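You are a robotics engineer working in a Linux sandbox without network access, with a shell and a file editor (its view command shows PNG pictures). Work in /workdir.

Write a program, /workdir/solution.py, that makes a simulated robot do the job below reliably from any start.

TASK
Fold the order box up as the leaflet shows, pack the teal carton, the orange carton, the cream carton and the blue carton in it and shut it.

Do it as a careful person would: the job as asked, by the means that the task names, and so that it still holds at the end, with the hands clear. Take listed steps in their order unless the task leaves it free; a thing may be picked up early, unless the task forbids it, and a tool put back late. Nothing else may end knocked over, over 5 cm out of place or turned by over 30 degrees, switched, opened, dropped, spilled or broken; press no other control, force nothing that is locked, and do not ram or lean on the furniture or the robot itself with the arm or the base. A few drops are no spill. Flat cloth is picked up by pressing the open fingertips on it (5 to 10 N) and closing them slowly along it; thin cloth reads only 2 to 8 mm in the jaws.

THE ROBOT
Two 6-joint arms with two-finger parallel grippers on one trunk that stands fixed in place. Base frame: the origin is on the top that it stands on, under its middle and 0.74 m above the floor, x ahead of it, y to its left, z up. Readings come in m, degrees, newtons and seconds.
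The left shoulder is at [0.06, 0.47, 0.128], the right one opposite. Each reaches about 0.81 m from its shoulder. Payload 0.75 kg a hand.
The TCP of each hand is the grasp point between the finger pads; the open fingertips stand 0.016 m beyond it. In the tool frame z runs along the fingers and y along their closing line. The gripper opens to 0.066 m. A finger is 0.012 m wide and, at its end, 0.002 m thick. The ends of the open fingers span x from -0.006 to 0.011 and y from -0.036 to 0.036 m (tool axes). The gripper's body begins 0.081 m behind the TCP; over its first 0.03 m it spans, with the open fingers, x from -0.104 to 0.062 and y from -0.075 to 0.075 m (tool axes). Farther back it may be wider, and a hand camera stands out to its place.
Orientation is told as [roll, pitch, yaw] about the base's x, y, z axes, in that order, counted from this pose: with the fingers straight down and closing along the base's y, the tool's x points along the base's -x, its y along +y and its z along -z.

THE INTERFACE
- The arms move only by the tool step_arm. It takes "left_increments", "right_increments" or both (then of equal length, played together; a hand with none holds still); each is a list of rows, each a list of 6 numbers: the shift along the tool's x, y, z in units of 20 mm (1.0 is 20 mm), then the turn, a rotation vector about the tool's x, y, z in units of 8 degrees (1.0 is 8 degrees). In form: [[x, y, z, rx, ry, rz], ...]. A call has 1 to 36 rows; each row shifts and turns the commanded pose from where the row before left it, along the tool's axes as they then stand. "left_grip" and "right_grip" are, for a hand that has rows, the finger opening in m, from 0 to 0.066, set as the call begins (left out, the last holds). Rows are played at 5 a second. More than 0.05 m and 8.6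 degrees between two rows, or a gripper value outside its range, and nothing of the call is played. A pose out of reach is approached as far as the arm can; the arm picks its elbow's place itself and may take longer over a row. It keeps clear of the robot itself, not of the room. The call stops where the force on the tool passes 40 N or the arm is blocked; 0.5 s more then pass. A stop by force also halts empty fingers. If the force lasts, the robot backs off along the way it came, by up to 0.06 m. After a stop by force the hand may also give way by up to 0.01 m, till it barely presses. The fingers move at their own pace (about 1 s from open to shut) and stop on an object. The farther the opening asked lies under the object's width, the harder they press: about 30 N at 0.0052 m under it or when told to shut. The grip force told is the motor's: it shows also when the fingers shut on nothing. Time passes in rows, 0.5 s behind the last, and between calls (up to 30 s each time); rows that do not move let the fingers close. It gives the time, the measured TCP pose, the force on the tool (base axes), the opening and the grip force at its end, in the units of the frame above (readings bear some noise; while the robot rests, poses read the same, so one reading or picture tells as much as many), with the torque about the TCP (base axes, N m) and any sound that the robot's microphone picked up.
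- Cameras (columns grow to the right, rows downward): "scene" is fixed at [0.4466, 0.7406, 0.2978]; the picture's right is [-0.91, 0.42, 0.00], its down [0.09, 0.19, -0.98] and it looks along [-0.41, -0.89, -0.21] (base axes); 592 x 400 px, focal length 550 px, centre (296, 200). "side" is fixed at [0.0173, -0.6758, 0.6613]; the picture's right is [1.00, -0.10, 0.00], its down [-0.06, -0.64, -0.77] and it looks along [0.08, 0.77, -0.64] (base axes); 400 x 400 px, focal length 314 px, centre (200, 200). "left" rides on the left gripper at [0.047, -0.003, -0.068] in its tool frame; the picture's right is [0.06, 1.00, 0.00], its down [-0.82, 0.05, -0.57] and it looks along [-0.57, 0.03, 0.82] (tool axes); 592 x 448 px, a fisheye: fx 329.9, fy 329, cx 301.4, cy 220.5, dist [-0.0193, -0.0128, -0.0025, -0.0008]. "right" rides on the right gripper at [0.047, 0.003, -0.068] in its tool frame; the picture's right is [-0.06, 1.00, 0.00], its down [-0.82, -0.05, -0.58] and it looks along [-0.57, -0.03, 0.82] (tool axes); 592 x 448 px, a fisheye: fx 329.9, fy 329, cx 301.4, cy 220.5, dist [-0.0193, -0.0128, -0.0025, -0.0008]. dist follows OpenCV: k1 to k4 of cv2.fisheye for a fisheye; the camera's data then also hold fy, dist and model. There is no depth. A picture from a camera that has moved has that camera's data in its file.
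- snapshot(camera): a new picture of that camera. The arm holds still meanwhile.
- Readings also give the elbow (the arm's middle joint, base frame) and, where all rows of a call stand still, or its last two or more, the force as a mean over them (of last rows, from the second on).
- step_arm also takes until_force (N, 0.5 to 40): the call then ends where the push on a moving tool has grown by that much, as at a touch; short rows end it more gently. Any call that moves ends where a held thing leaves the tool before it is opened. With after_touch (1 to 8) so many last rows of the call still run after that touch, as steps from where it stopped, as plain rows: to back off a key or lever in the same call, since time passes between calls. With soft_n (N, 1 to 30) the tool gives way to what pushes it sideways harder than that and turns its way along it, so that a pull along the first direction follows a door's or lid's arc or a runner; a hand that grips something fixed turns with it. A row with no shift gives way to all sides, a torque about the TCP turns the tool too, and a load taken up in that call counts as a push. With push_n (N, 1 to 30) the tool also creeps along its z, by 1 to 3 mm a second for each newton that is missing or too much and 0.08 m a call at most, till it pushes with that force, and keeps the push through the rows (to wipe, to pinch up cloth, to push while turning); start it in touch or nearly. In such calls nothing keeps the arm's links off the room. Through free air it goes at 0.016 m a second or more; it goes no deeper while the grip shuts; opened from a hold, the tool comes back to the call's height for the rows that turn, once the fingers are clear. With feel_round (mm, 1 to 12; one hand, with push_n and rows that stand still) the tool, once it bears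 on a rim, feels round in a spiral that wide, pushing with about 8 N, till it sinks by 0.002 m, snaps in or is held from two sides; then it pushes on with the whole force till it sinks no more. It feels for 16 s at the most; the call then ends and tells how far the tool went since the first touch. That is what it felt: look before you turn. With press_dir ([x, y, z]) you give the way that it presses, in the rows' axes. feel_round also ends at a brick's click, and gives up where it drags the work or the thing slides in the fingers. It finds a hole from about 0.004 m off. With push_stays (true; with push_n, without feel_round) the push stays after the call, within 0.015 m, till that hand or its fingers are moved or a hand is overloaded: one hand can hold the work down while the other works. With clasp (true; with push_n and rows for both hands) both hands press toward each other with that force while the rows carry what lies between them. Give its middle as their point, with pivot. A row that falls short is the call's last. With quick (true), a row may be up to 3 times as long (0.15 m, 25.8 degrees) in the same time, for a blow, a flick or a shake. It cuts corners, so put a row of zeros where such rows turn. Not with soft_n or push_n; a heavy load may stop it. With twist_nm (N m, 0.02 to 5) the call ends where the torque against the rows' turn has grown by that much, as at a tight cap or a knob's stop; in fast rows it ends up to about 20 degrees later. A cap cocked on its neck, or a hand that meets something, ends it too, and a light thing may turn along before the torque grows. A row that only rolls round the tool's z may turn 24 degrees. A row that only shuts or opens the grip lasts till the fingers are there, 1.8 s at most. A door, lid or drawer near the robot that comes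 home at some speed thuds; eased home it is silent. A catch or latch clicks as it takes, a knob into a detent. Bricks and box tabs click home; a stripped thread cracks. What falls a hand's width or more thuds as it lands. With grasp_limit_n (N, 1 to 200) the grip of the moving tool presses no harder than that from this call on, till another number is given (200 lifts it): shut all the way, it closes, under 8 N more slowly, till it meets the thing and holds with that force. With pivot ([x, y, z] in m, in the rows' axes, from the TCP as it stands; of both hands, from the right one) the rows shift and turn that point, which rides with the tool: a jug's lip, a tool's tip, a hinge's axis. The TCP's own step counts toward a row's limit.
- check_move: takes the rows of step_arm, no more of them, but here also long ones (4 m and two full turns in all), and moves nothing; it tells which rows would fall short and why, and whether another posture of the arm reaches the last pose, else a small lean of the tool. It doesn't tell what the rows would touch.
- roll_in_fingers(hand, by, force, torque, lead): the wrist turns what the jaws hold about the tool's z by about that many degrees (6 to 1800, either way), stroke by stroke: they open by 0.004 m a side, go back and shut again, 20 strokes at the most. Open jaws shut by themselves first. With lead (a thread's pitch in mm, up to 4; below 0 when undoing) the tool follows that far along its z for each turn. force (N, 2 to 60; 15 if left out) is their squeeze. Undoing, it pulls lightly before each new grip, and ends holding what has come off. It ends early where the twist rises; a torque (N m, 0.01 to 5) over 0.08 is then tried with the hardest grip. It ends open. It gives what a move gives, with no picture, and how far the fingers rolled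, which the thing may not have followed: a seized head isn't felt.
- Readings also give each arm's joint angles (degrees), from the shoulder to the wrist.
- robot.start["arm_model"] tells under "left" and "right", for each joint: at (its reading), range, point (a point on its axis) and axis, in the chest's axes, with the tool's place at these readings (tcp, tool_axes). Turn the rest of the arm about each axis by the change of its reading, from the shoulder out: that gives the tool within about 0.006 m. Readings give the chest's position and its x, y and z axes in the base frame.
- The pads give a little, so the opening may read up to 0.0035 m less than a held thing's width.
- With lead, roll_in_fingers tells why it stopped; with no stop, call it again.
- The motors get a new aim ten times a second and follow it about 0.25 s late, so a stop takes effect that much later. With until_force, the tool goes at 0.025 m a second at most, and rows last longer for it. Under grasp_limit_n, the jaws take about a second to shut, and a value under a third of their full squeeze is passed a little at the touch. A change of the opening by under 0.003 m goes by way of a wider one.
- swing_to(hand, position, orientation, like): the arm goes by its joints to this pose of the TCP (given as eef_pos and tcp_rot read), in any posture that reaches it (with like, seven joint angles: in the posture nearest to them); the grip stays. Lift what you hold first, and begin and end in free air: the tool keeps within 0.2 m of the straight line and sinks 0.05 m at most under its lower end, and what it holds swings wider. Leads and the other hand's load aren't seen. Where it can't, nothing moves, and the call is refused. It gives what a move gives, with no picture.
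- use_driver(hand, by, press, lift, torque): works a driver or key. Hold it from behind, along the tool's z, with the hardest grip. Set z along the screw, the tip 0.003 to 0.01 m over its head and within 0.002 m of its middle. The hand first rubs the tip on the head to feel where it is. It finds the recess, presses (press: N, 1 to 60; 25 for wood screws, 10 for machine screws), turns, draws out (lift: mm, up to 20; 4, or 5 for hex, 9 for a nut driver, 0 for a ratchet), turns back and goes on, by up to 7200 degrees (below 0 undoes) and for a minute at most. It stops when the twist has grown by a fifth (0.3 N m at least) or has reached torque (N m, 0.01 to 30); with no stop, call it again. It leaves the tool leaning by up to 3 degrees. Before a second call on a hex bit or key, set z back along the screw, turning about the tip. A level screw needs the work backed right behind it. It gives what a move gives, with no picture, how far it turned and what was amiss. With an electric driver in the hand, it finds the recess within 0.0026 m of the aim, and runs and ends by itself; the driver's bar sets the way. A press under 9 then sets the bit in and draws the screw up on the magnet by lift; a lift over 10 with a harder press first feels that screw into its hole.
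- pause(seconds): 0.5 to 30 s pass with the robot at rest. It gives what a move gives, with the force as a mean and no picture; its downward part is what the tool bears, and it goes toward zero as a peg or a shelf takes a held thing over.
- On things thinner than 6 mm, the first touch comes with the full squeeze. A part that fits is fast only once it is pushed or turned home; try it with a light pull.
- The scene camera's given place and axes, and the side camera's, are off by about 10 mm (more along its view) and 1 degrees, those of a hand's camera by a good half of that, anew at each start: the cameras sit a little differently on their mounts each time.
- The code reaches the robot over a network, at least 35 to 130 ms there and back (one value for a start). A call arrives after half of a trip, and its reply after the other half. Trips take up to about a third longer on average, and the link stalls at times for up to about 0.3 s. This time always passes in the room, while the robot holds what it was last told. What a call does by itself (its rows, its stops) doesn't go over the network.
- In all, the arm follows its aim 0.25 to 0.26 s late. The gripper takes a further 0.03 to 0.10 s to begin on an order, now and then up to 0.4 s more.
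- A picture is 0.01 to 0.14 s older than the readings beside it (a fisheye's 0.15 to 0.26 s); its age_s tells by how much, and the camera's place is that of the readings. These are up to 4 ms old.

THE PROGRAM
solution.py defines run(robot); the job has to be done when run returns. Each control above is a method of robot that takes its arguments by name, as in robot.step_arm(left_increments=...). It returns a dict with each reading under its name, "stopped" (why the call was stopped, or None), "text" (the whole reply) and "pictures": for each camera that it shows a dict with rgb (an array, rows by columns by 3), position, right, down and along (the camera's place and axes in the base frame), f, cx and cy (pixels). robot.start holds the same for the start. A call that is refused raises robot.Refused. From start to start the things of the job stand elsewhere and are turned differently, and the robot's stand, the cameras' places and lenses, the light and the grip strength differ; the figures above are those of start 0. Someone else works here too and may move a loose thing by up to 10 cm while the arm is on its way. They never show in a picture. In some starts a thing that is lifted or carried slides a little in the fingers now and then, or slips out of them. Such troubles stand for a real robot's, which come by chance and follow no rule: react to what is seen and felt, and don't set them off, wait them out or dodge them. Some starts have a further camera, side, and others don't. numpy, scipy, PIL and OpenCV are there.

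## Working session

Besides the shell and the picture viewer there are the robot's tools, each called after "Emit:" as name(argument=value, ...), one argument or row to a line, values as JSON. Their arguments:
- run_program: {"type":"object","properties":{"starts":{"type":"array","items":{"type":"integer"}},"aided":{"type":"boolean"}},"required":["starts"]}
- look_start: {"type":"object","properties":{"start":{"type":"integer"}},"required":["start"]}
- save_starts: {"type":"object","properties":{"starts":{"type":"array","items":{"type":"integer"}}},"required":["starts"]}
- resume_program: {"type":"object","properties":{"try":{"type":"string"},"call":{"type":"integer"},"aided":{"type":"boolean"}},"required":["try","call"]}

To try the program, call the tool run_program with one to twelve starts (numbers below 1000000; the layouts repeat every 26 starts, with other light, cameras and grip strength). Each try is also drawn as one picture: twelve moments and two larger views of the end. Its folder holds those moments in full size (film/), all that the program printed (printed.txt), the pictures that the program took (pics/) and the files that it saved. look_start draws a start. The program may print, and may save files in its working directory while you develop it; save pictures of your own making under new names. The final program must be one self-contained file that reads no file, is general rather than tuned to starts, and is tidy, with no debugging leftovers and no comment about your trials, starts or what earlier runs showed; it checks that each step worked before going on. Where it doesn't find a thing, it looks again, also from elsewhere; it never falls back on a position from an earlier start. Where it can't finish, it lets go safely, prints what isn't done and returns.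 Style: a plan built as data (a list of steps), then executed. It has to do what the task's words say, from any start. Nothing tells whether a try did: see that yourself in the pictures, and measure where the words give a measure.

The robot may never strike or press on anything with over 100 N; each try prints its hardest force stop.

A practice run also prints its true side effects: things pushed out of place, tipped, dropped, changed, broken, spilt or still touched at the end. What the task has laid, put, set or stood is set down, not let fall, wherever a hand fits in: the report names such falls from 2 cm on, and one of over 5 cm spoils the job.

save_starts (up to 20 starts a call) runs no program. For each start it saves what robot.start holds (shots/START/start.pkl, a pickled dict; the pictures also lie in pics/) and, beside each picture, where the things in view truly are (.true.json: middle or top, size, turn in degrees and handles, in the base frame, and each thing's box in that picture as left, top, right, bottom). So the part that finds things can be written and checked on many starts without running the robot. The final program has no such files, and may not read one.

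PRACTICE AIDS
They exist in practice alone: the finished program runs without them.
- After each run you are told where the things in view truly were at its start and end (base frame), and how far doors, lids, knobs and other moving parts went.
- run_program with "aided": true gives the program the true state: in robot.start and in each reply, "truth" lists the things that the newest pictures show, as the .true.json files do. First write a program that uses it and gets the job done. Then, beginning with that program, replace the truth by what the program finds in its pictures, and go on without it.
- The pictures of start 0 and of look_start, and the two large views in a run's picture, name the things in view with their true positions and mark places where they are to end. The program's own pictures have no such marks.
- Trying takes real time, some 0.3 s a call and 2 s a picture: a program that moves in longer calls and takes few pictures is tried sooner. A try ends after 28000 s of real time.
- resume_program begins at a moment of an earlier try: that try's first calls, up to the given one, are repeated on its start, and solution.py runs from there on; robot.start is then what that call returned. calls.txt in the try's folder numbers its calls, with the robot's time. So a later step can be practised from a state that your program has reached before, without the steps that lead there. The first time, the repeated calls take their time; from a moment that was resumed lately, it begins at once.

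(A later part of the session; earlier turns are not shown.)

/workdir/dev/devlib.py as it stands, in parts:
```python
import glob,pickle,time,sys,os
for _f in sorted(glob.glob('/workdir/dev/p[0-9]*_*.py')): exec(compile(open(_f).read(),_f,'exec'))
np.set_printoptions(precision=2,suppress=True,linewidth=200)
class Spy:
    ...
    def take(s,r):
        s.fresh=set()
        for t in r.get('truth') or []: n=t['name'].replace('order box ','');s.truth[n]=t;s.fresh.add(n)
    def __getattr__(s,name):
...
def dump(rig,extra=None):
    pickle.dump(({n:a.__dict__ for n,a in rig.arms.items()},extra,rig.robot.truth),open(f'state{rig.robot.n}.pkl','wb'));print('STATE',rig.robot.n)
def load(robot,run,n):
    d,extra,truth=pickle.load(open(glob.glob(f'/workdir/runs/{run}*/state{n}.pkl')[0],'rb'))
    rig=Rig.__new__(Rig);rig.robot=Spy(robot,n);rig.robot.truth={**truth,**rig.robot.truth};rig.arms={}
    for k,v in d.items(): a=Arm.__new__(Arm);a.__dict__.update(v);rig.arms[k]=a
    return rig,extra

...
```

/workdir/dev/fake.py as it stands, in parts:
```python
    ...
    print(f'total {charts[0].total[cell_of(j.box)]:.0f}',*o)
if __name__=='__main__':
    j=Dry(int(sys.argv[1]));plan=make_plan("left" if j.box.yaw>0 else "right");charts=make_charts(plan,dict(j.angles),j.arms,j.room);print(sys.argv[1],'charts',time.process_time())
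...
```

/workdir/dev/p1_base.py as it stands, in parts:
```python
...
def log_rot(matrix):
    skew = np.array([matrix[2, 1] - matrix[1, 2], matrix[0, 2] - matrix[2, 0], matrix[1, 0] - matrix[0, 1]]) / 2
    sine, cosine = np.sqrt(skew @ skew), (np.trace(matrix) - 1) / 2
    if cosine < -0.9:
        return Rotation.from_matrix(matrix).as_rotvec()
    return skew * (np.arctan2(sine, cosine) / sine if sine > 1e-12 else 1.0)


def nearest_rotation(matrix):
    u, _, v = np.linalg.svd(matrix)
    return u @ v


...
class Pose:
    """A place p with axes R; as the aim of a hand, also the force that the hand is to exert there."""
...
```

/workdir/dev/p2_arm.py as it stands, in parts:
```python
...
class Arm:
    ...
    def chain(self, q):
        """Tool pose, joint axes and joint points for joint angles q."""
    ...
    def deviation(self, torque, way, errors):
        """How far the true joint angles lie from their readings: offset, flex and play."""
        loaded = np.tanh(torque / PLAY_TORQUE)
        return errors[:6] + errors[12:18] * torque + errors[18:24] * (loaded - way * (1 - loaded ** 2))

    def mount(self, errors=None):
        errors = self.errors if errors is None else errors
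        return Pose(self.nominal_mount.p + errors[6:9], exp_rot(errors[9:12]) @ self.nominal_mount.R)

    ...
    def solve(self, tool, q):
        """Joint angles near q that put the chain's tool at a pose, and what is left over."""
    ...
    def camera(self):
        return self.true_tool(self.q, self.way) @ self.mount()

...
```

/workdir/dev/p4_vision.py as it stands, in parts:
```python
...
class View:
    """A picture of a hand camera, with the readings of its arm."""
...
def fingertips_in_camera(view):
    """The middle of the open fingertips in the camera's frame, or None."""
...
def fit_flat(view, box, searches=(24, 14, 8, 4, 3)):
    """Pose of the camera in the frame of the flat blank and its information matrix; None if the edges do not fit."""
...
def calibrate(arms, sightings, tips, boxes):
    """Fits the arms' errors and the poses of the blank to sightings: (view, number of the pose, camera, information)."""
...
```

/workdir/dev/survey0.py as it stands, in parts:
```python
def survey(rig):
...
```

View /workdir/tmp/m0.png

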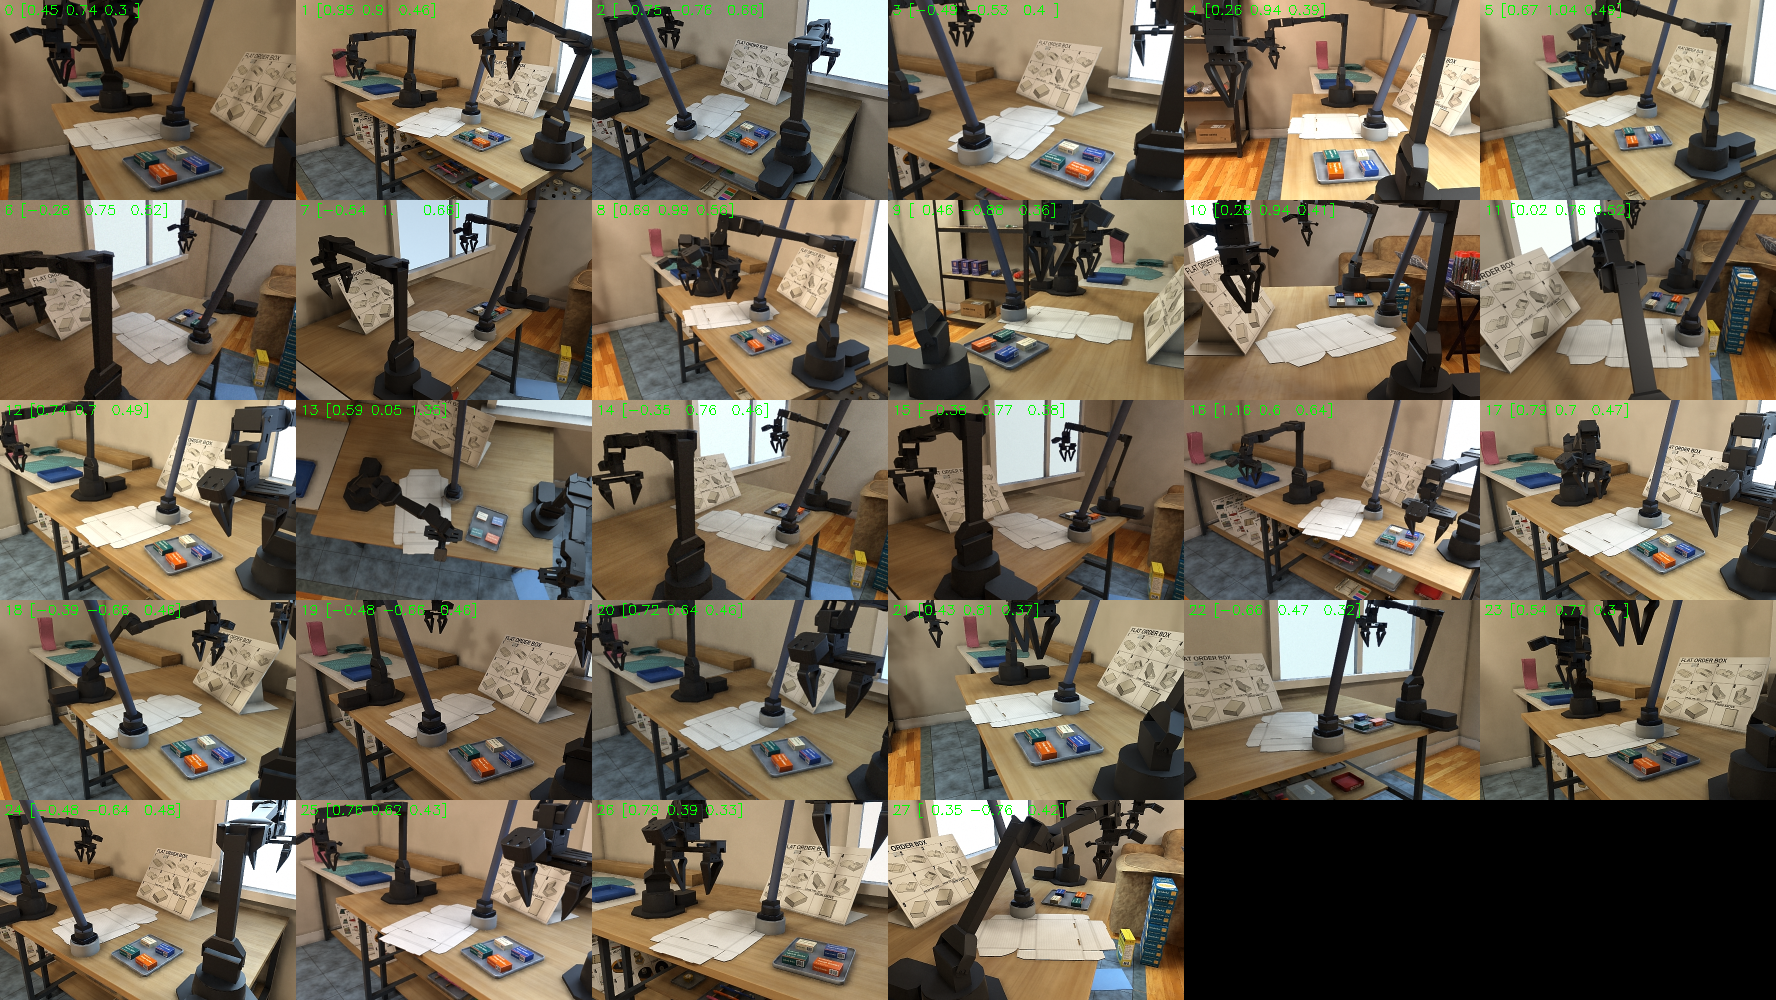

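View /workdir/tmp/m1.png

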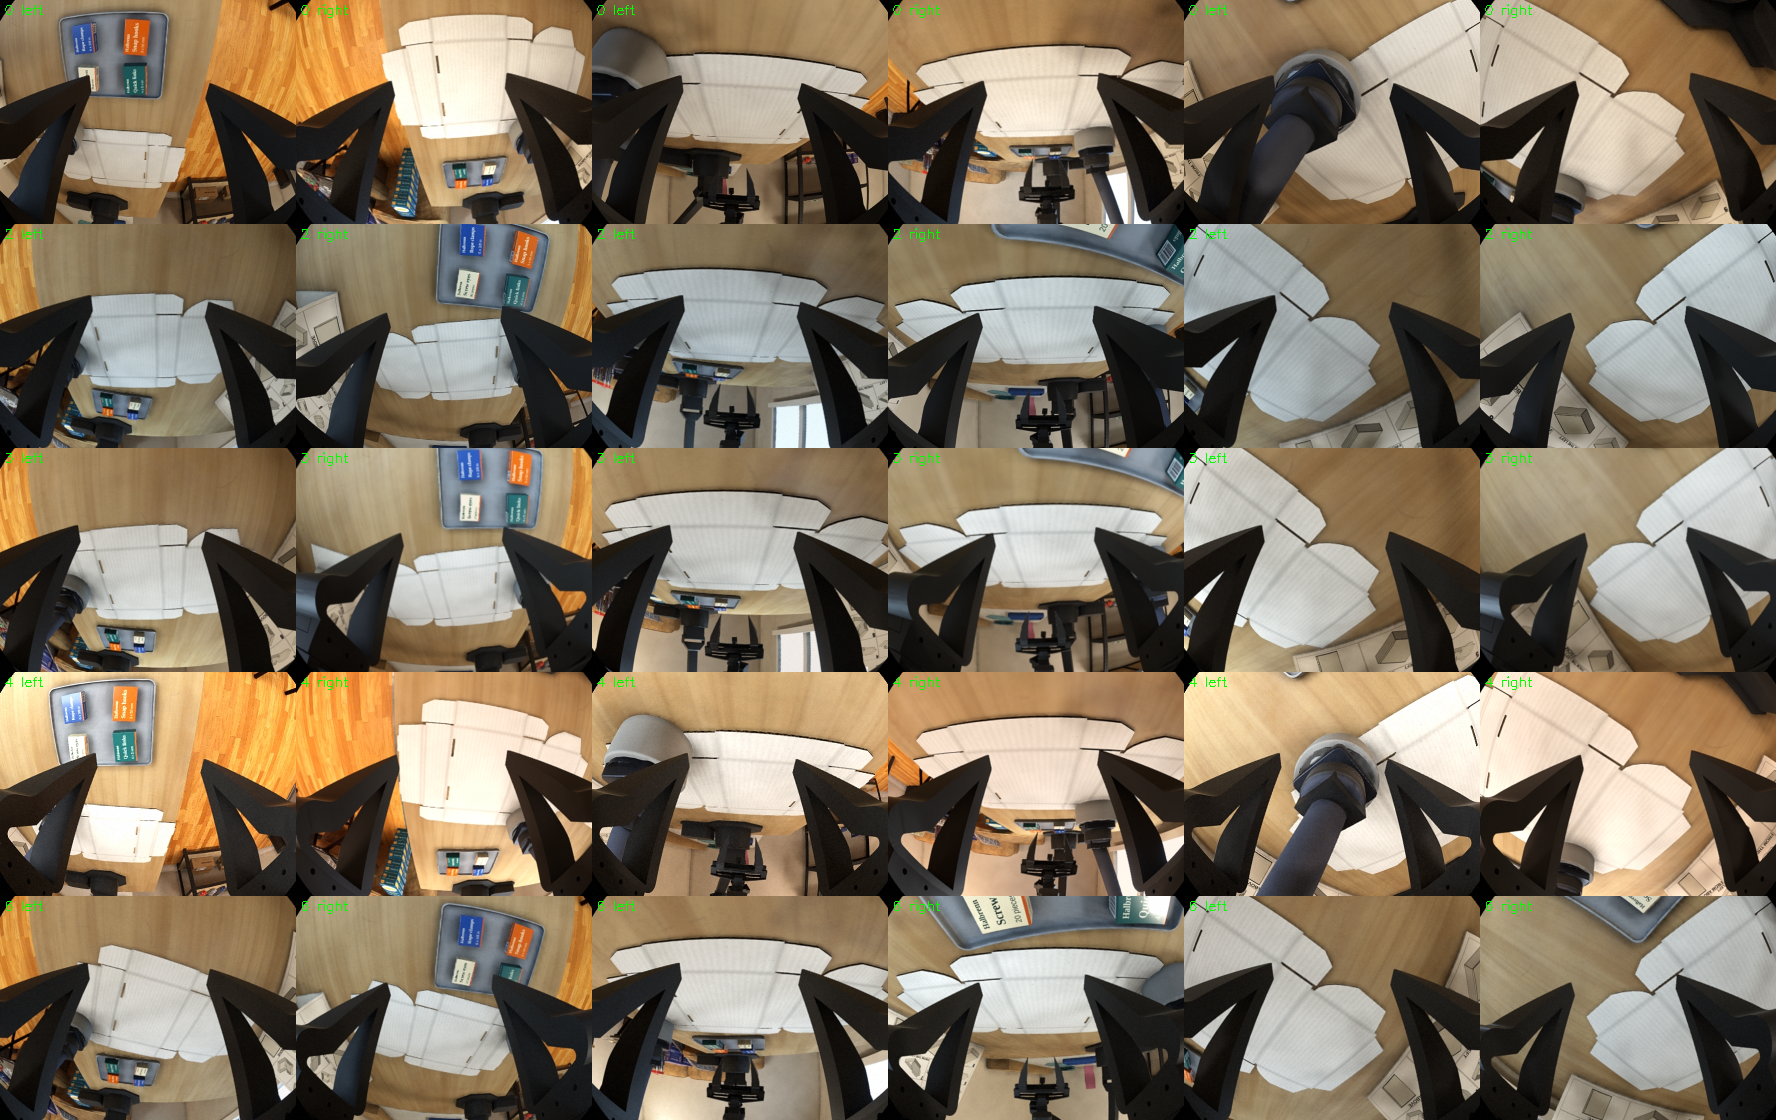

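```bash
cd /workdir; cat > tmp/cal1.py <<'E'
import sys; sys.path.insert(0,'/workdir/dev')
import devlib; from devlib import *
def mk(d):
    a=Arm.__new__(Arm);a.__dict__.update(d);return a
def loadS(n):
    S,arms,box=pickle.load(open(f'runs/047_start{n}/survey.pkl','rb'))
    A={}
    V=[]
    for cam,pic,d,tr in S:
        if cam not in A: A[cam]=mk(d);A[cam].errors=A[cam].errors*0
        a=A[cam];a.q,a.way,a.width=d['q'],d['way'],d['width'];V.append(View(pic,a))
    return V,list(A.values()),box,S
if __name__=='__main__':
  for n in (0,2,3,4,6):
    V,arms,box,S0=loadS(n);S=[];tips={a:[] for a in arms}
    for rnd,vs in enumerate((V[:2],V)):
        S=[]
        for v in vs:
            f=fit_flat(v,box);tp=fingertips_in_camera(v)
            if tp is not None: tips[v.arm].append(tp)
            if f: S.append((v,0,*f))
            else: print('nofit',V.index(v),getattr(v,'share',0))
        (box,),res=calibrate(arms,S,{a:np.median(tips[a],0) for a in arms if tips[a]},[box])
    t=[t for t in S0[-1][3].values()] if isinstance(S0[-1][3],dict) else S0[-1][3]
    print(n,box.p*1e3,box.yaw,[(x['centre'],x['yaw']) for x in t if x['name']=='order box'])
    for a in arms:
        print(a.name,'err',np.degrees(a.errors[:6]),a.errors[6:9]*1e3,np.degrees(a.errors[9:12]),np.degrees(a.errors[12:18]),np.degrees(a.errors[18:]))
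        for (v,_,cam,info),r in zip(S,res):
            if v.arm is a:
                m=box.inv()@v.camera();tipe=(m@a.mount().inv()@Pose(TIP)).p-(cam@a.mount().inv()@Pose(TIP)).p
                print('   ',f'{v.share:.2f}',np.round((m.p-cam.p)*1e3,1),np.degrees(log_rot(m.R@cam.R.T)),'tip',np.round(tipe*1e3,1),'r',np.abs(r).max().round(1),v.way.astype(int),np.degrees(v.q).round(),v.torque.round(2))
E
OMP_NUM_THREADS=1 python3 tmp/cal1.py
```

```text
0 [ 155.43 -130.16    0.  ] 92.5055258131123 [([0.152, -0.13, 0.002], 92.0)]
left err [-0.98 -0.02  0.27  1.02 -0.09  0.94] [-3.53  0.34  4.6 ] [-0.82 -0.29 -0.12] [-0.    0.03  0.03 -0.35  0.61 -0.  ] [ 0.08 -0.    0.    0.06 -0.12  0.13]
    0.89 [ 1.5  0.6 -0. ] [-0.15 -0.07 -0.14] tip [ 1.6  0.5 -0.1] r 2.3 [ 1 -1  1 -1 -1 -1] [ 58. -18. 107.  -0.  91. -32.] [ 0.    3.15  3.89 -0.04  0.07  0.  ]
    0.95 [-1.8 -0.5 -0.6] [ 0.   -0.01 -0.04] tip [-1.8 -0.5 -0.6] r 3.7 [ 1  1 -1 -1  1  1] [85. 22. 82. -0. 77. -5.] [ 0.    7.36  3.79 -0.    0.08 -0.  ]
    0.80 [ 0.2  1.5 -1. ] [ 0.09  0.17 -0.08] tip [ 0.   1.6 -0.7] r 2.9 [-1 -1  1  1 -1 -1] [ 81.   5. 119.   7.  27. -15.] [ 0.    5.53  3.63 -0.05  0.49 -0.  ]
    0.90 [-0.4 -0.6  0.1] [ 0.06  0.   -0.3 ] tip [-0.2 -0.2  0.2] r 1.7 [ 1 -1 -1 -1  1 -1] [ 83.   2. 115.   4.  34. -79.] [ 0.    5.41  3.85 -0.11  0.44 -0.04]
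    0.94 [ 0.  -0.4 -0. ] [ 0.15 -0.21  0.15] tip [ 0.4 -0.3 -0.2] r 1.5 [-1  1 -1  1  1  1] [79. 23. 80. -0. 78. 39.] [ 0.    7.46  3.79  0.06  0.06 -0.  ]
    0.95 [-0.2  0.4  0.4] [0.15 0.02 0.02] tip [-0.2  0.6  0.3] r 1.2 [ 1 -1  1 -1 -1  1] [ 89.   2. 115.  -1.  33.  69.] [0.   5.39 3.86 0.08 0.46 0.04]
    0.92 [ 0.2 -1.8  0.9] [0.11 0.1  0.05] tip [-0.  -1.7  1. ] r 2.4 [ 1  1 -1 -1  1 -1] [ 92.  29.  67.   0.  95. -38.] [ 0.    7.97  3.72 -0.06 -0.09  0.01]
right err [ 0.17 -0.38 -0.14  0.46 -1.11 -0.39] [-3.8  -2.3   0.23] [-0.37  0.35 -0.04] [0.   0.03 0.01 0.15 0.18 0.  ] [-0.04  0.02 -0.   -0.05  0.01 -0.04]
    0.97 [ 0.7 -0.1  0.4] [ 0.11  0.02 -0.01] tip [0.7 0.1 0.4] r 1.0 [ 1 -1  1 -1  1 -1] [ 58. -18. 108.  -0.  91. -32.] [ 0.    3.14  3.89 -0.04  0.07 -0.  ]
    0.84 [-0.3 -0.3  0.5] [-0.02  0.19 -0.04] tip [-0.6 -0.4  0.4] r 1.4 [ 1 -1  1 -1 -1  1] [ 75. -27. 138.  -0.  70. -17.] [ 0.    1.86  3.65 -0.02  0.07 -0.  ]
    0.79 [0.  0.  0.2] [-0.21  0.06 -0.1 ] tip [-0.  -0.3  0.1] r 1.4 [-1 -1  1  1 -1 -1] [ 40. -46. 161.  30.  49. -69.] [ 0.    0.03  3.75 -0.36  0.18 -0.  ]
    0.96 [ 0.4  0.1 -0.2] [ 0.08 -0.01 -0.05] tip [ 0.4  0.2 -0.2] r 0.8 [ 1 -1 -1 -1  1 -1] [  50.  -51.  156.   24.   56. -123.] [ 0.   -0.26  3.97 -0.36  0.21 -0.04]
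    0.95 [-0.2  0.6 -0.7] [-0.44 -0.19  0.07] tip [ 0.1  0.  -0.4] r 3.1 [-1  1 -1  1  1  1] [ 62. -22. 135.  -0.  69.  19.] [ 0.    2.36  3.59  0.03  0.06 -0.  ]
    0.86 [0.3 0.1 0. ] [0.03 0.05 0.03] tip [ 0.3  0.2 -0. ] r 0.6 [ 1 -1  1  1 -1  1] [ 67. -57. 158.  15.  54.  39.] [ 0.   -0.54  4.21 -0.12  0.43  0.04]
    0.88 [-0.3  0.  -0.1] [ 0.05  0.06 -0.  ] tip [-0.4  0.1 -0.1] r 0.6 [ 1  1 -1 -1  1 -1] [ 91. -22. 131.  -1.  82. -42.] [ 0.    2.29  3.51 -0.05 -0.1   0.01]
2 [156.44  20.85   0.  ] -83.71962741594893 [([0.154, 0.023, 0.002], -84.0)]
left err [-0.43  0.17  0.02  1.29 -0.62  0.72] [-6.42  1.06  0.89] [-0.18  0.85 -0.07] [ 0.   -0.03 -0.    0.03 -0.17 -0.01] [-0.    0.    0.    0.05 -0.02  0.04]
    0.94 [-0.1  0.1  1.2] [-0.01  0.2   0.09] tip [-0.4  0.1  1.1] r 1.3 [ 1  1 -1  0 -1 -1] [ 58. -18. 108.   0.  91. -32.] [ 0.    3.16  3.89 -0.05  0.07  0.  ]
    0.97 [ 0.5  0.3 -0.8] [-0.03 -0.05  0.09] tip [ 0.6  0.3 -0.7] r 1.3 [ 1  1  1 -1 -1  1] [ 66.  -2. 115.  -1.  68. -19.] [ 0.    4.62  3.61 -0.01  0.08 -0.  ]
    0.87 [-0.  -0.5 -0.2] [-0.14 -0.05 -0.02] tip [ 0.  -0.6 -0.1] r 1.1 [-1 -1  1  1 -1 -1] [ 60. -19. 146.  25.  28. -45.] [ 0.    2.59  3.51 -0.17  0.36 -0.  ]
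    0.99 [-0.1  0.1 -0.2] [-0.03 -0.02  0.05] tip [-0.1  0.1 -0.2] r 0.4 [-1 -1 -1 -1  1  1] [ 57. -22. 140.  22.  37.  28.] [ 0.    2.62  3.83 -0.12  0.4   0.04]
    0.91 [ 0.  -0.6  0.1] [ 0.12 -0.06 -0.15] tip [ 0.1 -0.4  0.1] r 1.2 [ 1  1 -1 -1  1 -1] [ 76.  -5. 118.  -1.  67. -59.] [ 0.    4.29  3.57 -0.06  0.05 -0.  ]
    0.88 [-0.   0.3 -0.4] [ 0.06 -0.18 -0.16] tip [ 0.1  0.2 -0.3] r 1.4 [-1 -1  1  1 -1 -1] [  50.  -18.  137.   26.   39. -122.] [ 0.    2.86  3.69 -0.28  0.23 -0.04]
    0.96 [-0.4  0.2 -0. ] [-0.02 -0.01  0.03] tip [-0.4  0.2 -0. ] r 0.6 [-1  1 -1  1  1  1] [ 60.   6. 101.  -4.  82.  17.] [ 0.    5.55  3.6   0.09 -0.06 -0.01]
right err [ 0.91 -0.23  0.19 -2.24 -1.57 -1.19] [0.61 1.59 3.12] [ 0.36  0.01 -0.19] [ 0.    0.01  0.04 -0.11 -0.07 -0.  ] [ 0.   -0.    0.   -0.05 -0.02 -0.05]
    0.96 [0.1 0.1 1. ] [ 0.   -0.02  0.03] tip [0.2 0.1 1. ] r 1.1 [ 1  1  1  0 -1 -1] [ 58. -18. 108.  -0.  91. -32.] [ 0.    3.15  3.89 -0.05  0.06  0.  ]
    0.97 [ 0.3 -0.1  0.4] [ 0.01 -0.02 -0.01] tip [ 0.3 -0.   0.4] r 0.7 [ 1  1 -1  1 -1  1] [ 64.   9. 100.   2.  72. -30.] [ 0.    5.95  3.66 -0.06  0.06  0.  ]
    0.93 [-0.2  0.6 -0. ] [ 0.02 -0.1   0.13] tip [-0.1  0.4 -0.1] r 1.0 [-1 -1  1  1 -1 -1] [ 54.  -5. 132.  37.  35. -67.] [ 0.    4.15  3.4  -0.28  0.17  0.  ]
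    0.99 [-0.  -0.2 -0. ] [-0.05 -0.   -0.04] tip [-0.  -0.2 -0.1] r 0.4 [-1 -1 -1 -1  1  1] [ 53.  -7. 126.  32.  43.   9.] [ 0.    4.24  3.73 -0.24  0.26  0.04]
    0.92 [ 0.  -0.6 -1.1] [-0.07  0.05 -0.1 ] tip [-0.1 -0.7 -1.1] r 2.0 [ 1  1 -1 -1  1 -1] [ 72.   4. 107.   2.  70. -73.] [ 0.    5.35  3.58 -0.1   0.01  0.  ]
    0.91 [-0.   0.3  0.1] [ 0.01 -0.03 -0.09] tip [-0.   0.4  0. ] r 0.7 [-1  1  1  1 -1 -1] [  49.   -3.  121.   32.   45. -134.] [ 0.    4.57  3.62 -0.36  0.11 -0.04]
    0.96 [-0.  -0.2  0.2] [ 0.07 -0.02  0.08] tip [-0.1 -0.1  0.2] r 0.6 [-1  1 -1  1  1  1] [61. 19. 83. -4. 88.  7.] [ 0.    6.99  3.69  0.07 -0.06 -0.01]
3 [161.5   30.74   0.  ] -83.68576046702282 [([0.163, 0.032, 0.002], -84.0)]
left err [-0.81  0.22 -0.12  0.43  2.02 -2.68] [-6.53  6.34 10.02] [0.2  0.49 0.23] [ 0.   -0.02  0.01  0.1   0.01 -0.  ] [ 0.16  0.   -0.    0.19  0.02  0.18]
    0.95 [ 0.4 -0.6  2. ] [ 0.09  0.45 -0.1 ] tip [-0.2 -0.5  1.7] r 3.2 [ 1  1 -1  0 -1 -1] [ 58. -18. 108.   0.  91. -32.] [ 0.    3.13  3.89 -0.05  0.07  0.  ]
    0.97 [ 1.8  0.8 -2.6] [-0.1   0.04  0.31] tip [ 1.7  0.8 -2.6] r 4.8 [ 1  1  1 -1 -1  1] [ 66.  -3. 115.  -1.  66. -16.] [ 0.    4.59  3.65 -0.01  0.11 -0.  ]
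    0.90 [-1.4 -1.6 -3.1] [-0.14 -0.99  0.13] tip [-0.6 -1.6 -1.9] r 7.9 [-1 -1  1  1 -1 -1] [ 60. -20. 147.  24.  26. -41.] [ 0.    2.56  3.56 -0.15  0.41 -0.  ]
    0.98 [-0.1 -0.2  0.4] [-0.12 -0.06  0.26] tip [-0.2 -0.1  0.4] r 2.0 [-1 -1 -1 -1  1  1] [ 57. -23. 140.  20.  35.  31.] [ 0.    2.51  3.9  -0.1   0.44  0.04]
    0.93 [ 0.5 -0.2  0.7] [ 0.57  0.3  -0.59] tip [-0.2  0.3  0.3] r 4.7 [ 1  1 -1 -1  1 -1] [ 75.  -6. 118.  -0.  66. -57.] [ 0.    4.23  3.62 -0.06  0.08 -0.  ]
    0.92 [-0.   0.7  0.3] [ 0.07 -0.22 -0.48] tip [-0.1  0.4  0.4] r 3.7 [-1 -1  1  1 -1 -1] [  50.  -20.  137.   25.   38. -119.] [ 0.    2.79  3.76 -0.27  0.28 -0.04]
    0.97 [-0.2 -0.1  0.1] [ 0.01 -0.02 -0.  ] tip [-0.1 -0.1  0.1] r 0.3 [-1  1 -1  1  1  1] [ 60.   5. 102.  -4.  80.  19.] [ 0.    5.46  3.64  0.09 -0.03 -0.01]
right err [ 1.14  0.29  0.02 -2.33 -0.84  0.31] [ 4.52 -3.87 -9.03] [-0.17 -0.    0.1 ] [ 0.    0.    0.    0.01 -0.06 -0.  ] [-0.01  0.    0.    0.04 -0.05  0.03]
    0.91 [ 0.6 -0.3  0.8] [ 0.06  0.02 -0.04] tip [ 0.5 -0.2  0.8] r 1.1 [ 1  1  1 -1 -1 -1] [ 58. -18. 107.  -0.  91. -32.] [ 0.    3.15  3.88 -0.05  0.06  0.  ]
    0.93 [-0.2  0.2 -0.2] [-0.    0.09  0.01] tip [-0.4  0.2 -0.1] r 0.7 [ 1  1 -1  1 -1 -1] [ 65.  10.  99.   2.  71. -32.] [ 0.    6.08  3.68 -0.07  0.07  0.  ]
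    0.86 [-0.3  0.2 -0.1] [ 0.   -0.1   0.13] tip [-0.2  0.  -0.3] r 1.0 [-1 -1  1  1 -1 -1] [ 54.  -3. 131.  36.  36. -69.] [ 0.    4.32  3.42 -0.28  0.18  0.  ]
    0.98 [ 0.  -0.3  0.1] [-0.12 -0.   -0.01] tip [ 0.1 -0.4  0. ] r 1.0 [-1 -1 -1 -1  1  1] [ 53.  -5. 124.  32.  43.   7.] [ 0.    4.44  3.75 -0.24  0.26  0.04]
    0.94 [ 0.  -0.3 -0.2] [ 0.04  0.13 -0.04] tip [-0.2 -0.2 -0.2] r 1.0 [ 1  1 -1 -1  1 -1] [ 71.   6. 105.   2.  70. -75.] [ 0.    5.51  3.61 -0.11  0.02  0.  ]
    0.86 [ 0.1  0.  -0.9] [-0.01  0.01  0.  ] tip [ 0.1  0.  -0.9] r 1.6 [-1  1  1  1 -1 -1] [  49.   -1.  119.   32.   45. -136.] [ 0.    4.79  3.63 -0.36  0.11 -0.04]
    0.96 [0.2 0.4 0.3] [-0.08 -0.   -0.01] tip [0.3 0.3 0.2] r 0.6 [-1  1 -1  1  1  1] [61. 20. 80. -3. 88.  5.] [ 0.    7.16  3.72  0.06 -0.04 -0.01]
4 [ 141.96 -131.65    0.  ] 86.1933689037774 [([0.14, -0.13, 0.002], 87.0)]
left err [ 1.64  1.32 -0.75 -3.79 -1.44  1.8 ] [ 2.93  0.3  -3.58] [-0.3   0.13 -0.21] [-0.   -0.04 -0.07 -0.26  0.13 -0.01] [ 0.08  0.   -0.    0.37  0.02  0.05]
    0.86 [1.  0.4 1.6] [ 0.13 -0.15 -0.02] tip [1.2 0.6 1.4] r 1.5 [ 1  1  1  0 -1 -1] [ 58. -18. 108.  -0.  91. -32.] [ 0.    3.12  3.89 -0.05  0.07  0.  ]
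    0.93 [-1.1  0.9 -0.7] [-0.16  0.05  0.07] tip [-1.2  0.6 -0.6] r 2.1 [ 1  1 -1  1 -1  1] [ 85.  19.  86.   4.  78. -10.] [ 0.    7.04  3.75 -0.07  0.05  0.01]
    0.80 [-0.   1.7  0.1] [ 0.11 -0.04  0.1 ] tip [0.  1.6 0.1] r 1.9 [-1 -1  1  1 -1 -1] [ 77.   4. 122.  24.  29. -33.] [ 0.    5.31  3.58 -0.16  0.39  0.01]
    0.81 [-0.3 -1.8  0.6] [-0.    0.01 -0.36] tip [-0.1 -1.4  0.6] r 1.9 [ 1 -1 -1 -1  1 -1] [ 80.   0. 117.  18.  36. -95.] [ 0.    5.12  3.79 -0.22  0.35 -0.04]
    0.92 [ 0.5 -0.3 -1. ] [-0.01  0.04  0.07] tip [ 0.5 -0.3 -1. ] r 1.7 [-1  1 -1  1  1  1] [78. 21. 82.  4. 78. 33.] [ 0.    7.29  3.76 -0.01  0.05  0.  ]
    0.90 [ 0.  -0.  -0.2] [0.05 0.04 0.25] tip [ 0.2 -0.2 -0.2] r 1.8 [ 1 -1  1  1 -1  1] [ 85.  -1. 119.  14.  35.  54.] [ 0.    5.01  3.83 -0.03  0.43  0.04]
    0.87 [0.5 0.  0.4] [-0.1   0.1  -0.26] tip [ 0.4 -0.   0.4] r 2.0 [ 1  1 -1 -1  1 -1] [ 92.  24.  75.   3.  93. -43.] [ 0.    7.45  3.66 -0.11 -0.11  0.02]
right err [ 0.5   0.87  0.4  -3.5   0.49 -4.15] [ 0.11 -3.12 -2.55] [ 0.55  0.08 -0.28] [-0.   -0.04 -0.01  0.32 -0.01  0.  ] [-0.02 -0.    0.   -0.15 -0.01 -0.07]
    0.92 [-1.6 -2.6 -1.6] [ 0.18  0.16 -0.1 ] tip [-1.9 -2.3 -1.7] r 3.1 [ 1  1 -1  0  1 -1] [ 58. -18. 107.   0.  91. -32.] [ 0.    3.16  3.88 -0.05  0.06  0.  ]
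    0.84 [ 0.3 -0.2  0.4] [ 0.04 -0.07  0.12] tip [ 0.4 -0.   0.5] r 0.9 [ 1 -1  1  1 -1  1] [ 84. -26. 136.   2.  68.   3.] [ 0.    2.03  3.7  -0.02  0.11  0.  ]
    0.81 [ 0.   1.8 -0.3] [0.1  0.15 0.  ] tip [-0.1  1.9 -0.5] r 2.9 [-1 -1  1  1 -1 -1] [ 72. -53. 163.  11.  39. -15.] [ 0.   -0.26  4.1  -0.11  0.51  0.  ]
    0.97 [-0.1  0.4 -0.6] [ 0.32 -0.2  -0.04] tip [ 0.2  0.7 -0.2] r 2.5 [ 1 -1 -1 -1  1 -1] [ 83. -55. 156.   2.  47. -68.] [ 0.   -0.32  4.23 -0.1   0.49 -0.04]
    0.95 [-0.7 -0.9 -1.4] [-0.02  0.09 -0.  ] tip [-0.9 -1.  -1.4] r 2.4 [-1  1 -1  1  1  1] [ 70. -25. 135.   2.  68.  38.] [0.   2.13 3.66 0.03 0.08 0.  ]
    0.85 [0.6 0.4 0.9] [ 0.1  -0.03  0.11] tip [0.7 0.6 0.9] r 1.3 [ 1 -1  1 -1 -1  1] [103. -53. 155. -11.  49.  98.] [ 0.   -0.23  4.15  0.2   0.4   0.04]
    0.90 [-0.3 -0.1  0.5] [ 0.02 -0.49  0.14] tip [0.5 0.  0.7] r 3.5 [ 1  1 -1 -1  1 -1] [ 96. -18. 127.   4.  80. -26.] [ 0.    2.8   3.56 -0.1  -0.06  0.01]
6 [190.84  38.     0.  ] -106.09132118713892 [([0.188, 0.041, 0.002], -106.0)]
left err [-0.15 -0.36  0.05  1.11 -1.13 -2.39] [-9.17  3.4   4.14] [0.51 0.1  0.23] [ 0.    0.02  0.03  0.24  0.03 -0.  ] [ 0.06 -0.    0.    0.19 -0.01  0.21]
    0.92 [ 1.  -2.5 -1. ] [ 0.26 -0.1  -0.44] tip [ 1.2 -2.4 -0.9] r 3.3 [ 1  1 -1  0  1 -1] [ 58. -18. 107.  -0.  91. -32.] [ 0.    3.16  3.89 -0.05  0.07  0.  ]
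    0.92 [ 1.   2.1 -2.3] [0.19 0.05 0.32] tip [ 1.   2.5 -2.4] r 4.4 [-1  1 -1 -1 -1 -1] [ 55.   7. 103.  -1.  71. -51.] [ 0.    5.67  3.63 -0.06  0.04  0.  ]
    0.86 [ 0.3 -0.7 -0.3] [-0.28 -0.31 -0.2 ] tip [ 0.5 -1.2  0.1] r 2.4 [-1 -1  1  1 -1 -1] [ 37.  -1. 128.  37.  50. -93.] [ 0.    4.43  3.21 -0.39 -0.05  0.  ]
    0.98 [-1.1 -0.8  0.4] [-0.47 -0.03  0.73] tip [-1.5 -0.7  0.2] r 5.6 [ 1 -1 -1 -1  1  1] [ 37.  -2. 120.  34.  57. -17.] [ 0.    4.65  3.58 -0.36  0.07  0.04]
    0.84 [-0.2 -0.4  0.4] [ 0.46  0.6  -0.29] tip [-1.1  0.1 -0.1] r 4.4 [ 1 -1  1 -1 -1 -1] [ 60.  -0. 113.  -1.  69. -95.] [ 0.    4.75  3.51 -0.07 -0.03  0.  ]
    0.88 [-1.   2.4 -0.3] [ 0.04 -0.34 -0.48] tip [-0.9  2.  -0.1] r 3.7 [-1  1 -1  1  1 -1] [  36.    3.  114.   33.   58. -157.] [ 0.    5.11  3.45 -0.41 -0.08 -0.04]
    0.96 [ 0.2 -0.3  0.9] [ 0.   -0.05  0.97] tip [-0.1 -0.   0.9] r 7.9 [ 1  1 -1 -1  1  1] [ 54.  17.  85.  -9.  84. -10.] [ 0.    6.85  3.72  0.12 -0.02 -0.01]
right err [ 0.88 -0.    0.11 -2.75 -0.93 -2.76] [ 3.94  3.82 -5.36] [-0.25 -0.64 -0.33] [ 0.    0.01  0.01  0.   -0.01  0.  ] [ 0.    0.    0.    0.02 -0.02  0.05]
    0.95 [-0.1  0.4  0.3] [ 0.03 -0.06  0.26] tip [0.  0.3 0.2] r 1.9 [ 1  1  1 -1 -1 -1] [ 58. -18. 108.   0.  91. -32.] [ 0.    3.14  3.89 -0.05  0.07  0.  ]
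    0.91 [-0.   0.4 -0.2] [-0.01  0.03 -0.01] tip [-0.1  0.4 -0.2] r 0.6 [ 1  1 -1  1 -1  1] [ 68.   8. 103.   1.  71.  -2.] [ 0.    5.79  3.66 -0.02  0.07  0.  ]
    0.84 [-0.  -0.   0.1] [-0.02  0.01 -0.01] tip [-0.  -0.   0.1] r 0.3 [ 1 -1  1 -1 -1  1] [ 71.  -8. 136.   2.  23.   1.] [ 0.    3.87  3.51 -0.01  0.5   0.  ]
    0.99 [ 0.  -0.2  0.3] [-0.04 -0.02 -0.03] tip [ 0.1 -0.2  0.2] r 0.4 [-1 -1 -1  1  1  1] [ 68. -12. 131.   5.  32.  66.] [0.   3.74 3.8  0.04 0.45 0.04]
    0.91 [ 0.2 -0.2 -0.6] [ 0.1   0.02 -0.1 ] tip [ 0.1 -0.  -0.6] r 1.0 [ 1  1 -1 -1  1 -1] [ 77.   7. 103.   1.  71. -43.] [ 0.    5.74  3.64 -0.08  0.05  0.  ]
    0.88 [-0.1  0.  -0.4] [-0.04 -0.   -0.04] tip [-0.1  0.  -0.4] r 0.6 [-1 -1  1  1 -1 -1] [ 61. -11. 130.  11.  33. -85.] [ 0.    3.83  3.77 -0.15  0.41 -0.04]
    0.95 [0.2 0.1 0.4] [0.01 0.04 0.03] tip [0.1 0.1 0.4] r 0.8 [-1  1 -1  1  1  1] [62. 14. 90. -0. 87. 32.] [ 0.    6.46  3.62  0.05 -0.09 -0.01]
```

```bash
cd /workdir; cat > tmp/cal2.py <<'E'
import sys; sys.path.insert(0,'/workdir/tmp')
from cal1 import *
for n in (0,2,3,4,6,24):
    s=pickle.load(open(f'shots/{n}/start.pkl','rb'))
    for h in HANDS:
        a=Arm(h,s);p=s['pictures'][h];c=a.reading.inv()@Pose(p['position'],np.array([p['right'],p['down'],p['along']]).T)
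        print(n,h,(c.p-a.nominal_mount.p)*1e3,np.degrees(log_rot(nearest_rotation(c.R)@a.nominal_mount.R.T)),p['f'],p['fy'],p['cx'],p['cy'],p['dist'])
D={}
for n in (0,2,3,4,6):
    V,arms,box,S0=loadS(n);tips={a:[] for a in arms}
    for rnd,vs in enumerate((V[:2],V,V)):
        S=[]
        for v in vs:
            f=fit_flat(v,box);tp=fingertips_in_camera(v)
            if tp is not None: tips[v.arm].append(tp)
            if f: S.append((v,0,*f))
        (box,),res=calibrate(arms,S,{a:np.median(tips[a],0) for a in arms if tips[a]},[box])
    for v,*_ in S: v.rgb=v.grey=v.blocked=None
    D[n]=(arms,S,{a:np.median(tips[a],0) for a in arms},box)
    print(n,[np.std(tips[a],0)*1e3 for a in arms],[len(tips[a]) for a in arms])
pickle.dump(D,open('tmp/cal.pkl','wb'))
E
OMP_NUM_THREADS=1 python3 tmp/cal2.py
```

```text
0 left [-0.74  0.53  0.29] [ 0.03  0.01 -0.02] 329.9 329.0 301.4 220.5 [-0.02 -0.01 -0.   -0.  ]
0 right [-2.34  0.68  0.24] [ 0.04 -0.01  0.  ] 329.9 329.0 301.4 220.5 [-0.02 -0.01 -0.   -0.  ]
2 left [-0.1  -0.28  0.19] [-0.02 -0.04 -0.02] 329.9 329.0 301.4 220.5 [-0.02 -0.01 -0.   -0.  ]
2 right [-1.27 -1.72  0.24] [ 0.01 -0.05  0.  ] 329.9 329.0 301.4 220.5 [-0.02 -0.01 -0.   -0.  ]
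3 left [ 0.28 -0.26  0.11] [ 0.06  0.04 -0.02] 329.9 329.0 301.4 220.5 [-0.02 -0.01 -0.   -0.  ]
3 right [ 1.28 -0.52  0.04] [0.05 0.1  0.01] 329.9 329.0 301.4 220.5 [-0.02 -0.01 -0.   -0.  ]
4 left [ 0.34  0.82 -0.33] [-0.06  0.03  0.03] 329.9 329.0 301.4 220.5 [-0.02 -0.01 -0.   -0.  ]
4 right [ 0.44  1.38 -0.09] [0.03 0.11 0.05] 329.9 329.0 301.4 220.5 [-0.02 -0.01 -0.   -0.  ]
6 left [0.6  0.14 0.  ] [ 0.05 -0.   -0.  ] 329.9 329.0 301.4 220.5 [-0.02 -0.01 -0.   -0.  ]
6 right [ 1.86 -0.17 -0.05] [0.04 0.04 0.12] 329.9 329.0 301.4 220.5 [-0.02 -0.01 -0.   -0.  ]
24 left [-0.49  0.74  0.18] [-0.05  0.08  0.04] 329.9 329.0 301.4 220.5 [-0.02 -0.01 -0.   -0.  ]
24 right [-1.09  1.58  0.06] [-0.07  0.01  0.14] 329.9 329.0 301.4 220.5 [-0.02 -0.01 -0.   -0.  ]
0 [array([0.01, 0.04, 0.01]), array([0.05, 0.17, 0.08])] [11, 15]
2 [array([0.05, 0.16, 0.15]), array([0.02, 0.13, 0.07])] [15, 15]
3 [array([0.01, 0.04, 0.02]), array([0.02, 0.03, 0.06])] [15, 15]
4 [array([0.01, 0.03, 0.04]), array([0.03, 0.04, 0.05])] [13, 13]
6 [array([0.02, 0.05, 0.04]), array([0.15, 0.12, 0.47])] [15, 15]
```

```bash
cd /workdir; cat > tmp/cal3.py <<'E'
import sys; sys.path.insert(0,'/workdir/tmp')
from cal1 import *
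D=pickle.load(open('tmp/cal.pkl','rb'))
r=np.radians
def feats(v,names,PT):
    lo=np.tanh(v.torque/PT);q=v.q
    F=dict(off=np.ones(6),flex=v.torque,play=lo-v.way*(1-lo**2),way=-v.way,load=lo,gain=q-r([65,0,110,0,60,-20]),sin=np.sin(q),cos=np.cos(q),sin2=np.sin(2*q),cos2=np.cos(2*q))
    return np.array([F[n] for n in names])
def evidence(spec,PT=PLAY_TORQUE,floor=(.0005,.12),geo=0,show=False,jit=None):
    names=list(spec);sp=np.array([r(np.ones(6)*spec[n]) for n in names]);tot=0;out=[]
    for n,(arms,S,tips,box) in D.items():
        k=sp.size+6+9;N=2*k+3;J=[];y=[];Cs=[]
        for v,_,cam,info in S:
            a=v.arm;i=arms.index(a);q=v.q+a.deviation(v.torque,v.way,a.errors);tool,ax,pt=a.chain(q);c=tool@a.mount();m=box.inv()@c;B=box.R.T
            Jq=np.vstack([B@np.cross(ax,c.p-pt).T,B@ax.T])
            Jm=np.zeros((6,6));Jm[:3,:3]=B@tool.R;Jm[3:,3:]=B@tool.R
            e=np.r_[cam.p-m.p,log_rot(cam.R@m.R.T)]+Jq@(q-v.q)+Jm@a.errors[6:12]
            row=np.zeros((6,N));F=feats(v,names,PT)*sp
            row[:,i*k:i*k+sp.size]=np.hstack([Jq*f for f in F]);row[:,i*k+sp.size:i*k+sp.size+6]=Jm*np.r_[[.005]*3,r([.7]*3)]
            G=np.zeros((6,9));G[:3,:3]=B*.002*geo;G[:3,3]=B@(pt[2]-pt[1])*.003*geo;G[:3,4]=B@(pt[4]-pt[2])*.003*geo;G[:3,5]=B@tool.R[:,2]*.001*geo
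            for j in range(2): w=np.eye(3)[j]*.003*geo;G[:,6+j]=np.r_[B@np.cross(w,c.p-pt[0]),B@w]
            row[:,i*k+sp.size+6:(i+1)*k]=G
            row[0,-3]=row[1,-2]=.05;row[:2,-1]=np.array([-m.p[1],m.p[0]])*.1;row[5,-1]=.1
            C=.5*np.linalg.inv(info)+np.diag(np.r_[[floor[0]]*3,r([floor[1]]*3)]**2)
            if jit is not None: C=C+Jq@np.diag(r(jit)**2)@Jq.T
            J.append(row);y.append(e);Cs.append(C)
        for i,a in enumerate(arms):
            row=np.zeros((3,N));p=a.nominal_mount.R@tips[a]
            row[:,i*k+sp.size:i*k+sp.size+3]=np.eye(3)*.005;row[:,i*k+sp.size+3:i*k+sp.size+6]=np.cross(np.eye(3),p).T*r(.7)
            J.append(row);y.append(TIP+[0,0,.0003]-a.nominal_mount@tips[a]);Cs.append(np.eye(3)*.0004**2)
        from scipy.linalg import block_diag
        J=np.vstack(J);y=np.concatenate(y);K=J@J.T+block_diag(*Cs);al=np.linalg.solve(K,y)
        e=.5*(y@al+np.linalg.slogdet(K*1e6)[1]);tot+=e;out.append(round(e))
        if show:
            x=J.T@al
            for i in range(2):
                print(n,i,*(f'{nm}{np.degrees(c)}' for nm,c in zip(names,x[i*k:i*k+sp.size].reshape(-1,6)*sp)))
    return round(tot,1),out
off=[1,1,1,2,2,2];flex=[.01,.08,.15,.6,.5,.1];play=[.2,.05,.05,.3,.3,.3]
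if __name__=='__main__':
    print('base',evidence(dict(off=off,flex=flex,play=play)))
    print('way',evidence(dict(off=off,flex=flex,way=play)))
    print('way+load',evidence(dict(off=off,flex=flex,way=play,load=play)))
    for g in (.3,1): print('gain',g,evidence(dict(off=off,flex=flex,play=play,gain=g)))
    for g in (.3,1): print('sin',g,evidence(dict(off=off,flex=flex,play=play,sin=g,cos=g)))
    for g in (.1,.3): print('sin2',g,evidence(dict(off=off,flex=flex,play=play,sin2=g,cos2=g)))
    print('geo',evidence(dict(off=off,flex=flex,play=play),geo=1))
    print('noplay',evidence(dict(off=off,flex=flex)))
    for j in (.1,.2,.3): print('jit',j,evidence(dict(off=off,flex=flex,play=play),jit=np.array([.3,0,0,1,1,1])*j,floor=(.0003,.05)))
E
OMP_NUM_THREADS=1 python3 tmp/cal3.py
```

```text
base (np.float64(939.8), [156, 126, 233, 181, 245])
way (np.float64(857.5), [155, 126, 211, 177, 188])
way+load (np.float64(868.8), [158, 130, 209, 179, 193])
gain 0.3 (np.float64(871.9), [155, 130, 210, 175, 202])
gain 1 (np.float64(887.8), [162, 139, 205, 181, 201])
sin 0.3 (np.float64(871.8), [156, 130, 209, 174, 203])
sin 1 (np.float64(893.9), [166, 142, 203, 180, 202])
sin2 0.1 (np.float64(901.6), [155, 127, 218, 175, 227])
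sin2 0.3 (np.float64(877.3), [158, 134, 202, 173, 209])
geo (np.float64(897.8), [148, 127, 225, 157, 241])
noplay (np.float64(963.6), [153, 114, 252, 179, 265])
jit 0.1 (np.float64(1065.3), [171, 124, 306, 193, 272])
jit 0.2 (np.float64(974.5), [167, 133, 277, 181, 216])
jit 0.3 (np.float64(975.9), [171, 142, 273, 184, 206])
```

```bash
cd /workdir; cat > tmp/cal4.py <<'E'
import sys; sys.path.insert(0,'/workdir/tmp')
from cal3 import *
b=dict(off=off,flex=flex,way=play)
print('geo',evidence(b,geo=1),evidence(b,geo=2))
print('gain',evidence({**b,'gain':.3},geo=1))
print('sin',evidence({**b,'sin':.3,'cos':.3},geo=1))
print('sin2',evidence({**b,'sin2':.2,'cos2':.2},geo=1))
print('floor',evidence(b,geo=1,floor=(.0003,.06)),evidence({**b,'sin':.3,'cos':.3},geo=1,floor=(.0003,.06)))
print('noflex',evidence(dict(off=off,way=play),geo=1))
evidence({**b,'way':.4,'sin':.3,'cos':.3},geo=1,show=True,floor=(.0003,.06))
E
OMP_NUM_THREADS=1 python3 tmp/cal4.py
```

```text
geo (np.float64(817.1), [148, 127, 203, 154, 186]) (np.float64(815.6), [148, 131, 201, 150, 186])
gain (np.float64(815.8), [150, 132, 195, 157, 183])
sin (np.float64(815.8), [150, 132, 193, 157, 183])
sin2 (np.float64(814.8), [151, 133, 190, 157, 183])
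floor (np.float64(956.6), [160, 120, 278, 154, 245]) (np.float64(896.8), [157, 124, 234, 156, 226])
noflex (np.float64(810.1), [145, 125, 205, 151, 184])
0 0 off[-0.95  0.26  0.63  1.37 -0.65  0.88] flex[ 0.    0.02  0.02 -0.1   0.13  0.01] way[0.14 0.18 0.09 0.14 0.14 0.22] sin[ 0.04  0.1   0.16 -0.03 -0.01  0.18] cos[-0.33 -0.09  0.42  0.03  0.13  0.24]
0 1 off[ 0.26 -0.27 -0.16  0.48 -0.8  -0.4 ] flex[ 0.    0.02 -0.02  0.45 -0.17 -0.  ] way[-0.08 -0.09 -0.07 -0.1  -0.07 -0.05] sin[-0.05  0.08 -0.06 -0.21 -0.18 -0.06] cos[-0.01  0.08  0.05 -0.02  0.38 -0.14]
2 0 off[-0.39 -0.13  0.24  1.37 -0.88  0.91] flex[ 0.   -0.01  0.02  0.48 -0.23 -0.  ] way[-0.01  0.03 -0.    0.06 -0.    0.11] sin[-0.13  0.01  0.15 -0.14  0.06  0.11] cos[ 0.19 -0.02  0.1   0.05  0.21 -0.18]
2 1 off[ 0.84 -0.33  0.26 -2.26 -1.62 -1.29] flex[ 0.    0.03  0.06 -0.22  0.01 -0.  ] way[-0.03 -0.01 -0.06 -0.1  -0.05 -0.03] sin[ 0.01 -0.    0.04  0.06  0.03 -0.01] cos[ 0.11 -0.1   0.1  -0.07  0.04  0.09]
3 0 off[-0.91 -0.34  0.11  0.73  1.7  -2.54] flex[ 0.    0.02 -0.06  0.65 -0.3  -0.01] way[0.2  0.25 0.14 0.27 0.27 0.62] sin[-0.2   0.2   0.64 -1.09 -0.26  0.56] cos[ 0.13  0.01  0.33  0.19  1.08 -0.39]
3 1 off[ 1.02  0.42  0.28 -2.14 -0.94  0.19] flex[ 0.    0.   -0.03 -0.05 -0.13 -0.  ] way[ 0.01  0.02  0.01 -0.02 -0.01  0.02] sin[ 0.08 -0.07  0.01  0.1   0.04 -0.08] cos[ 0.03 -0.07  0.14 -0.12 -0.05  0.09]
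4 0 off[ 1.56  0.74 -0.17 -3.97 -1.71  1.73] flex[ 0.   -0.03 -0.02  0.45  0.14  0.  ] way[0.06 0.06 0.07 0.19 0.08 0.11] sin[ 0.2  -0.07 -0.07 -0.29  0.01 -0.12] cos[ 0.12 -0.06  0.23  0.    0.04  0.21]
4 1 off[ 0.36  0.67  0.34 -2.75  0.32 -4.18] flex[ 0.    0.   -0.01 -0.1  -0.21  0.  ] way[-0.02 -0.01 -0.05 -0.08 -0.08 -0.07] sin[ 0.   -0.    0.07  0.01  0.04 -0.07] cos[ 0.15  0.02 -0.16 -0.04  0.2  -0.  ]
6 0 off[ 0.21 -0.1   0.67  0.82 -2.12 -2.48] flex[ 0.   -0.02  0.01 -0.01  0.89 -0.01] way[0.13 0.16 0.14 0.35 0.13 0.77] sin[-0.55 -0.01  0.28  0.01  0.44  0.15] cos[ 0.63 -0.24  0.52 -0.02 -0.74 -0.03]
6 1 off[ 0.83 -0.1   0.53 -2.69 -0.96 -2.83] flex[ 0.    0.01 -0.02  0.12 -0.03  0.  ] way[ 0.02  0.03 -0.    0.01  0.01  0.17] sin[ 0.19  0.09 -0.02 -0.05 -0.04  0.2 ] cos[-0.26 -0.05  0.11 -0.06 -0.03  0.19]
```

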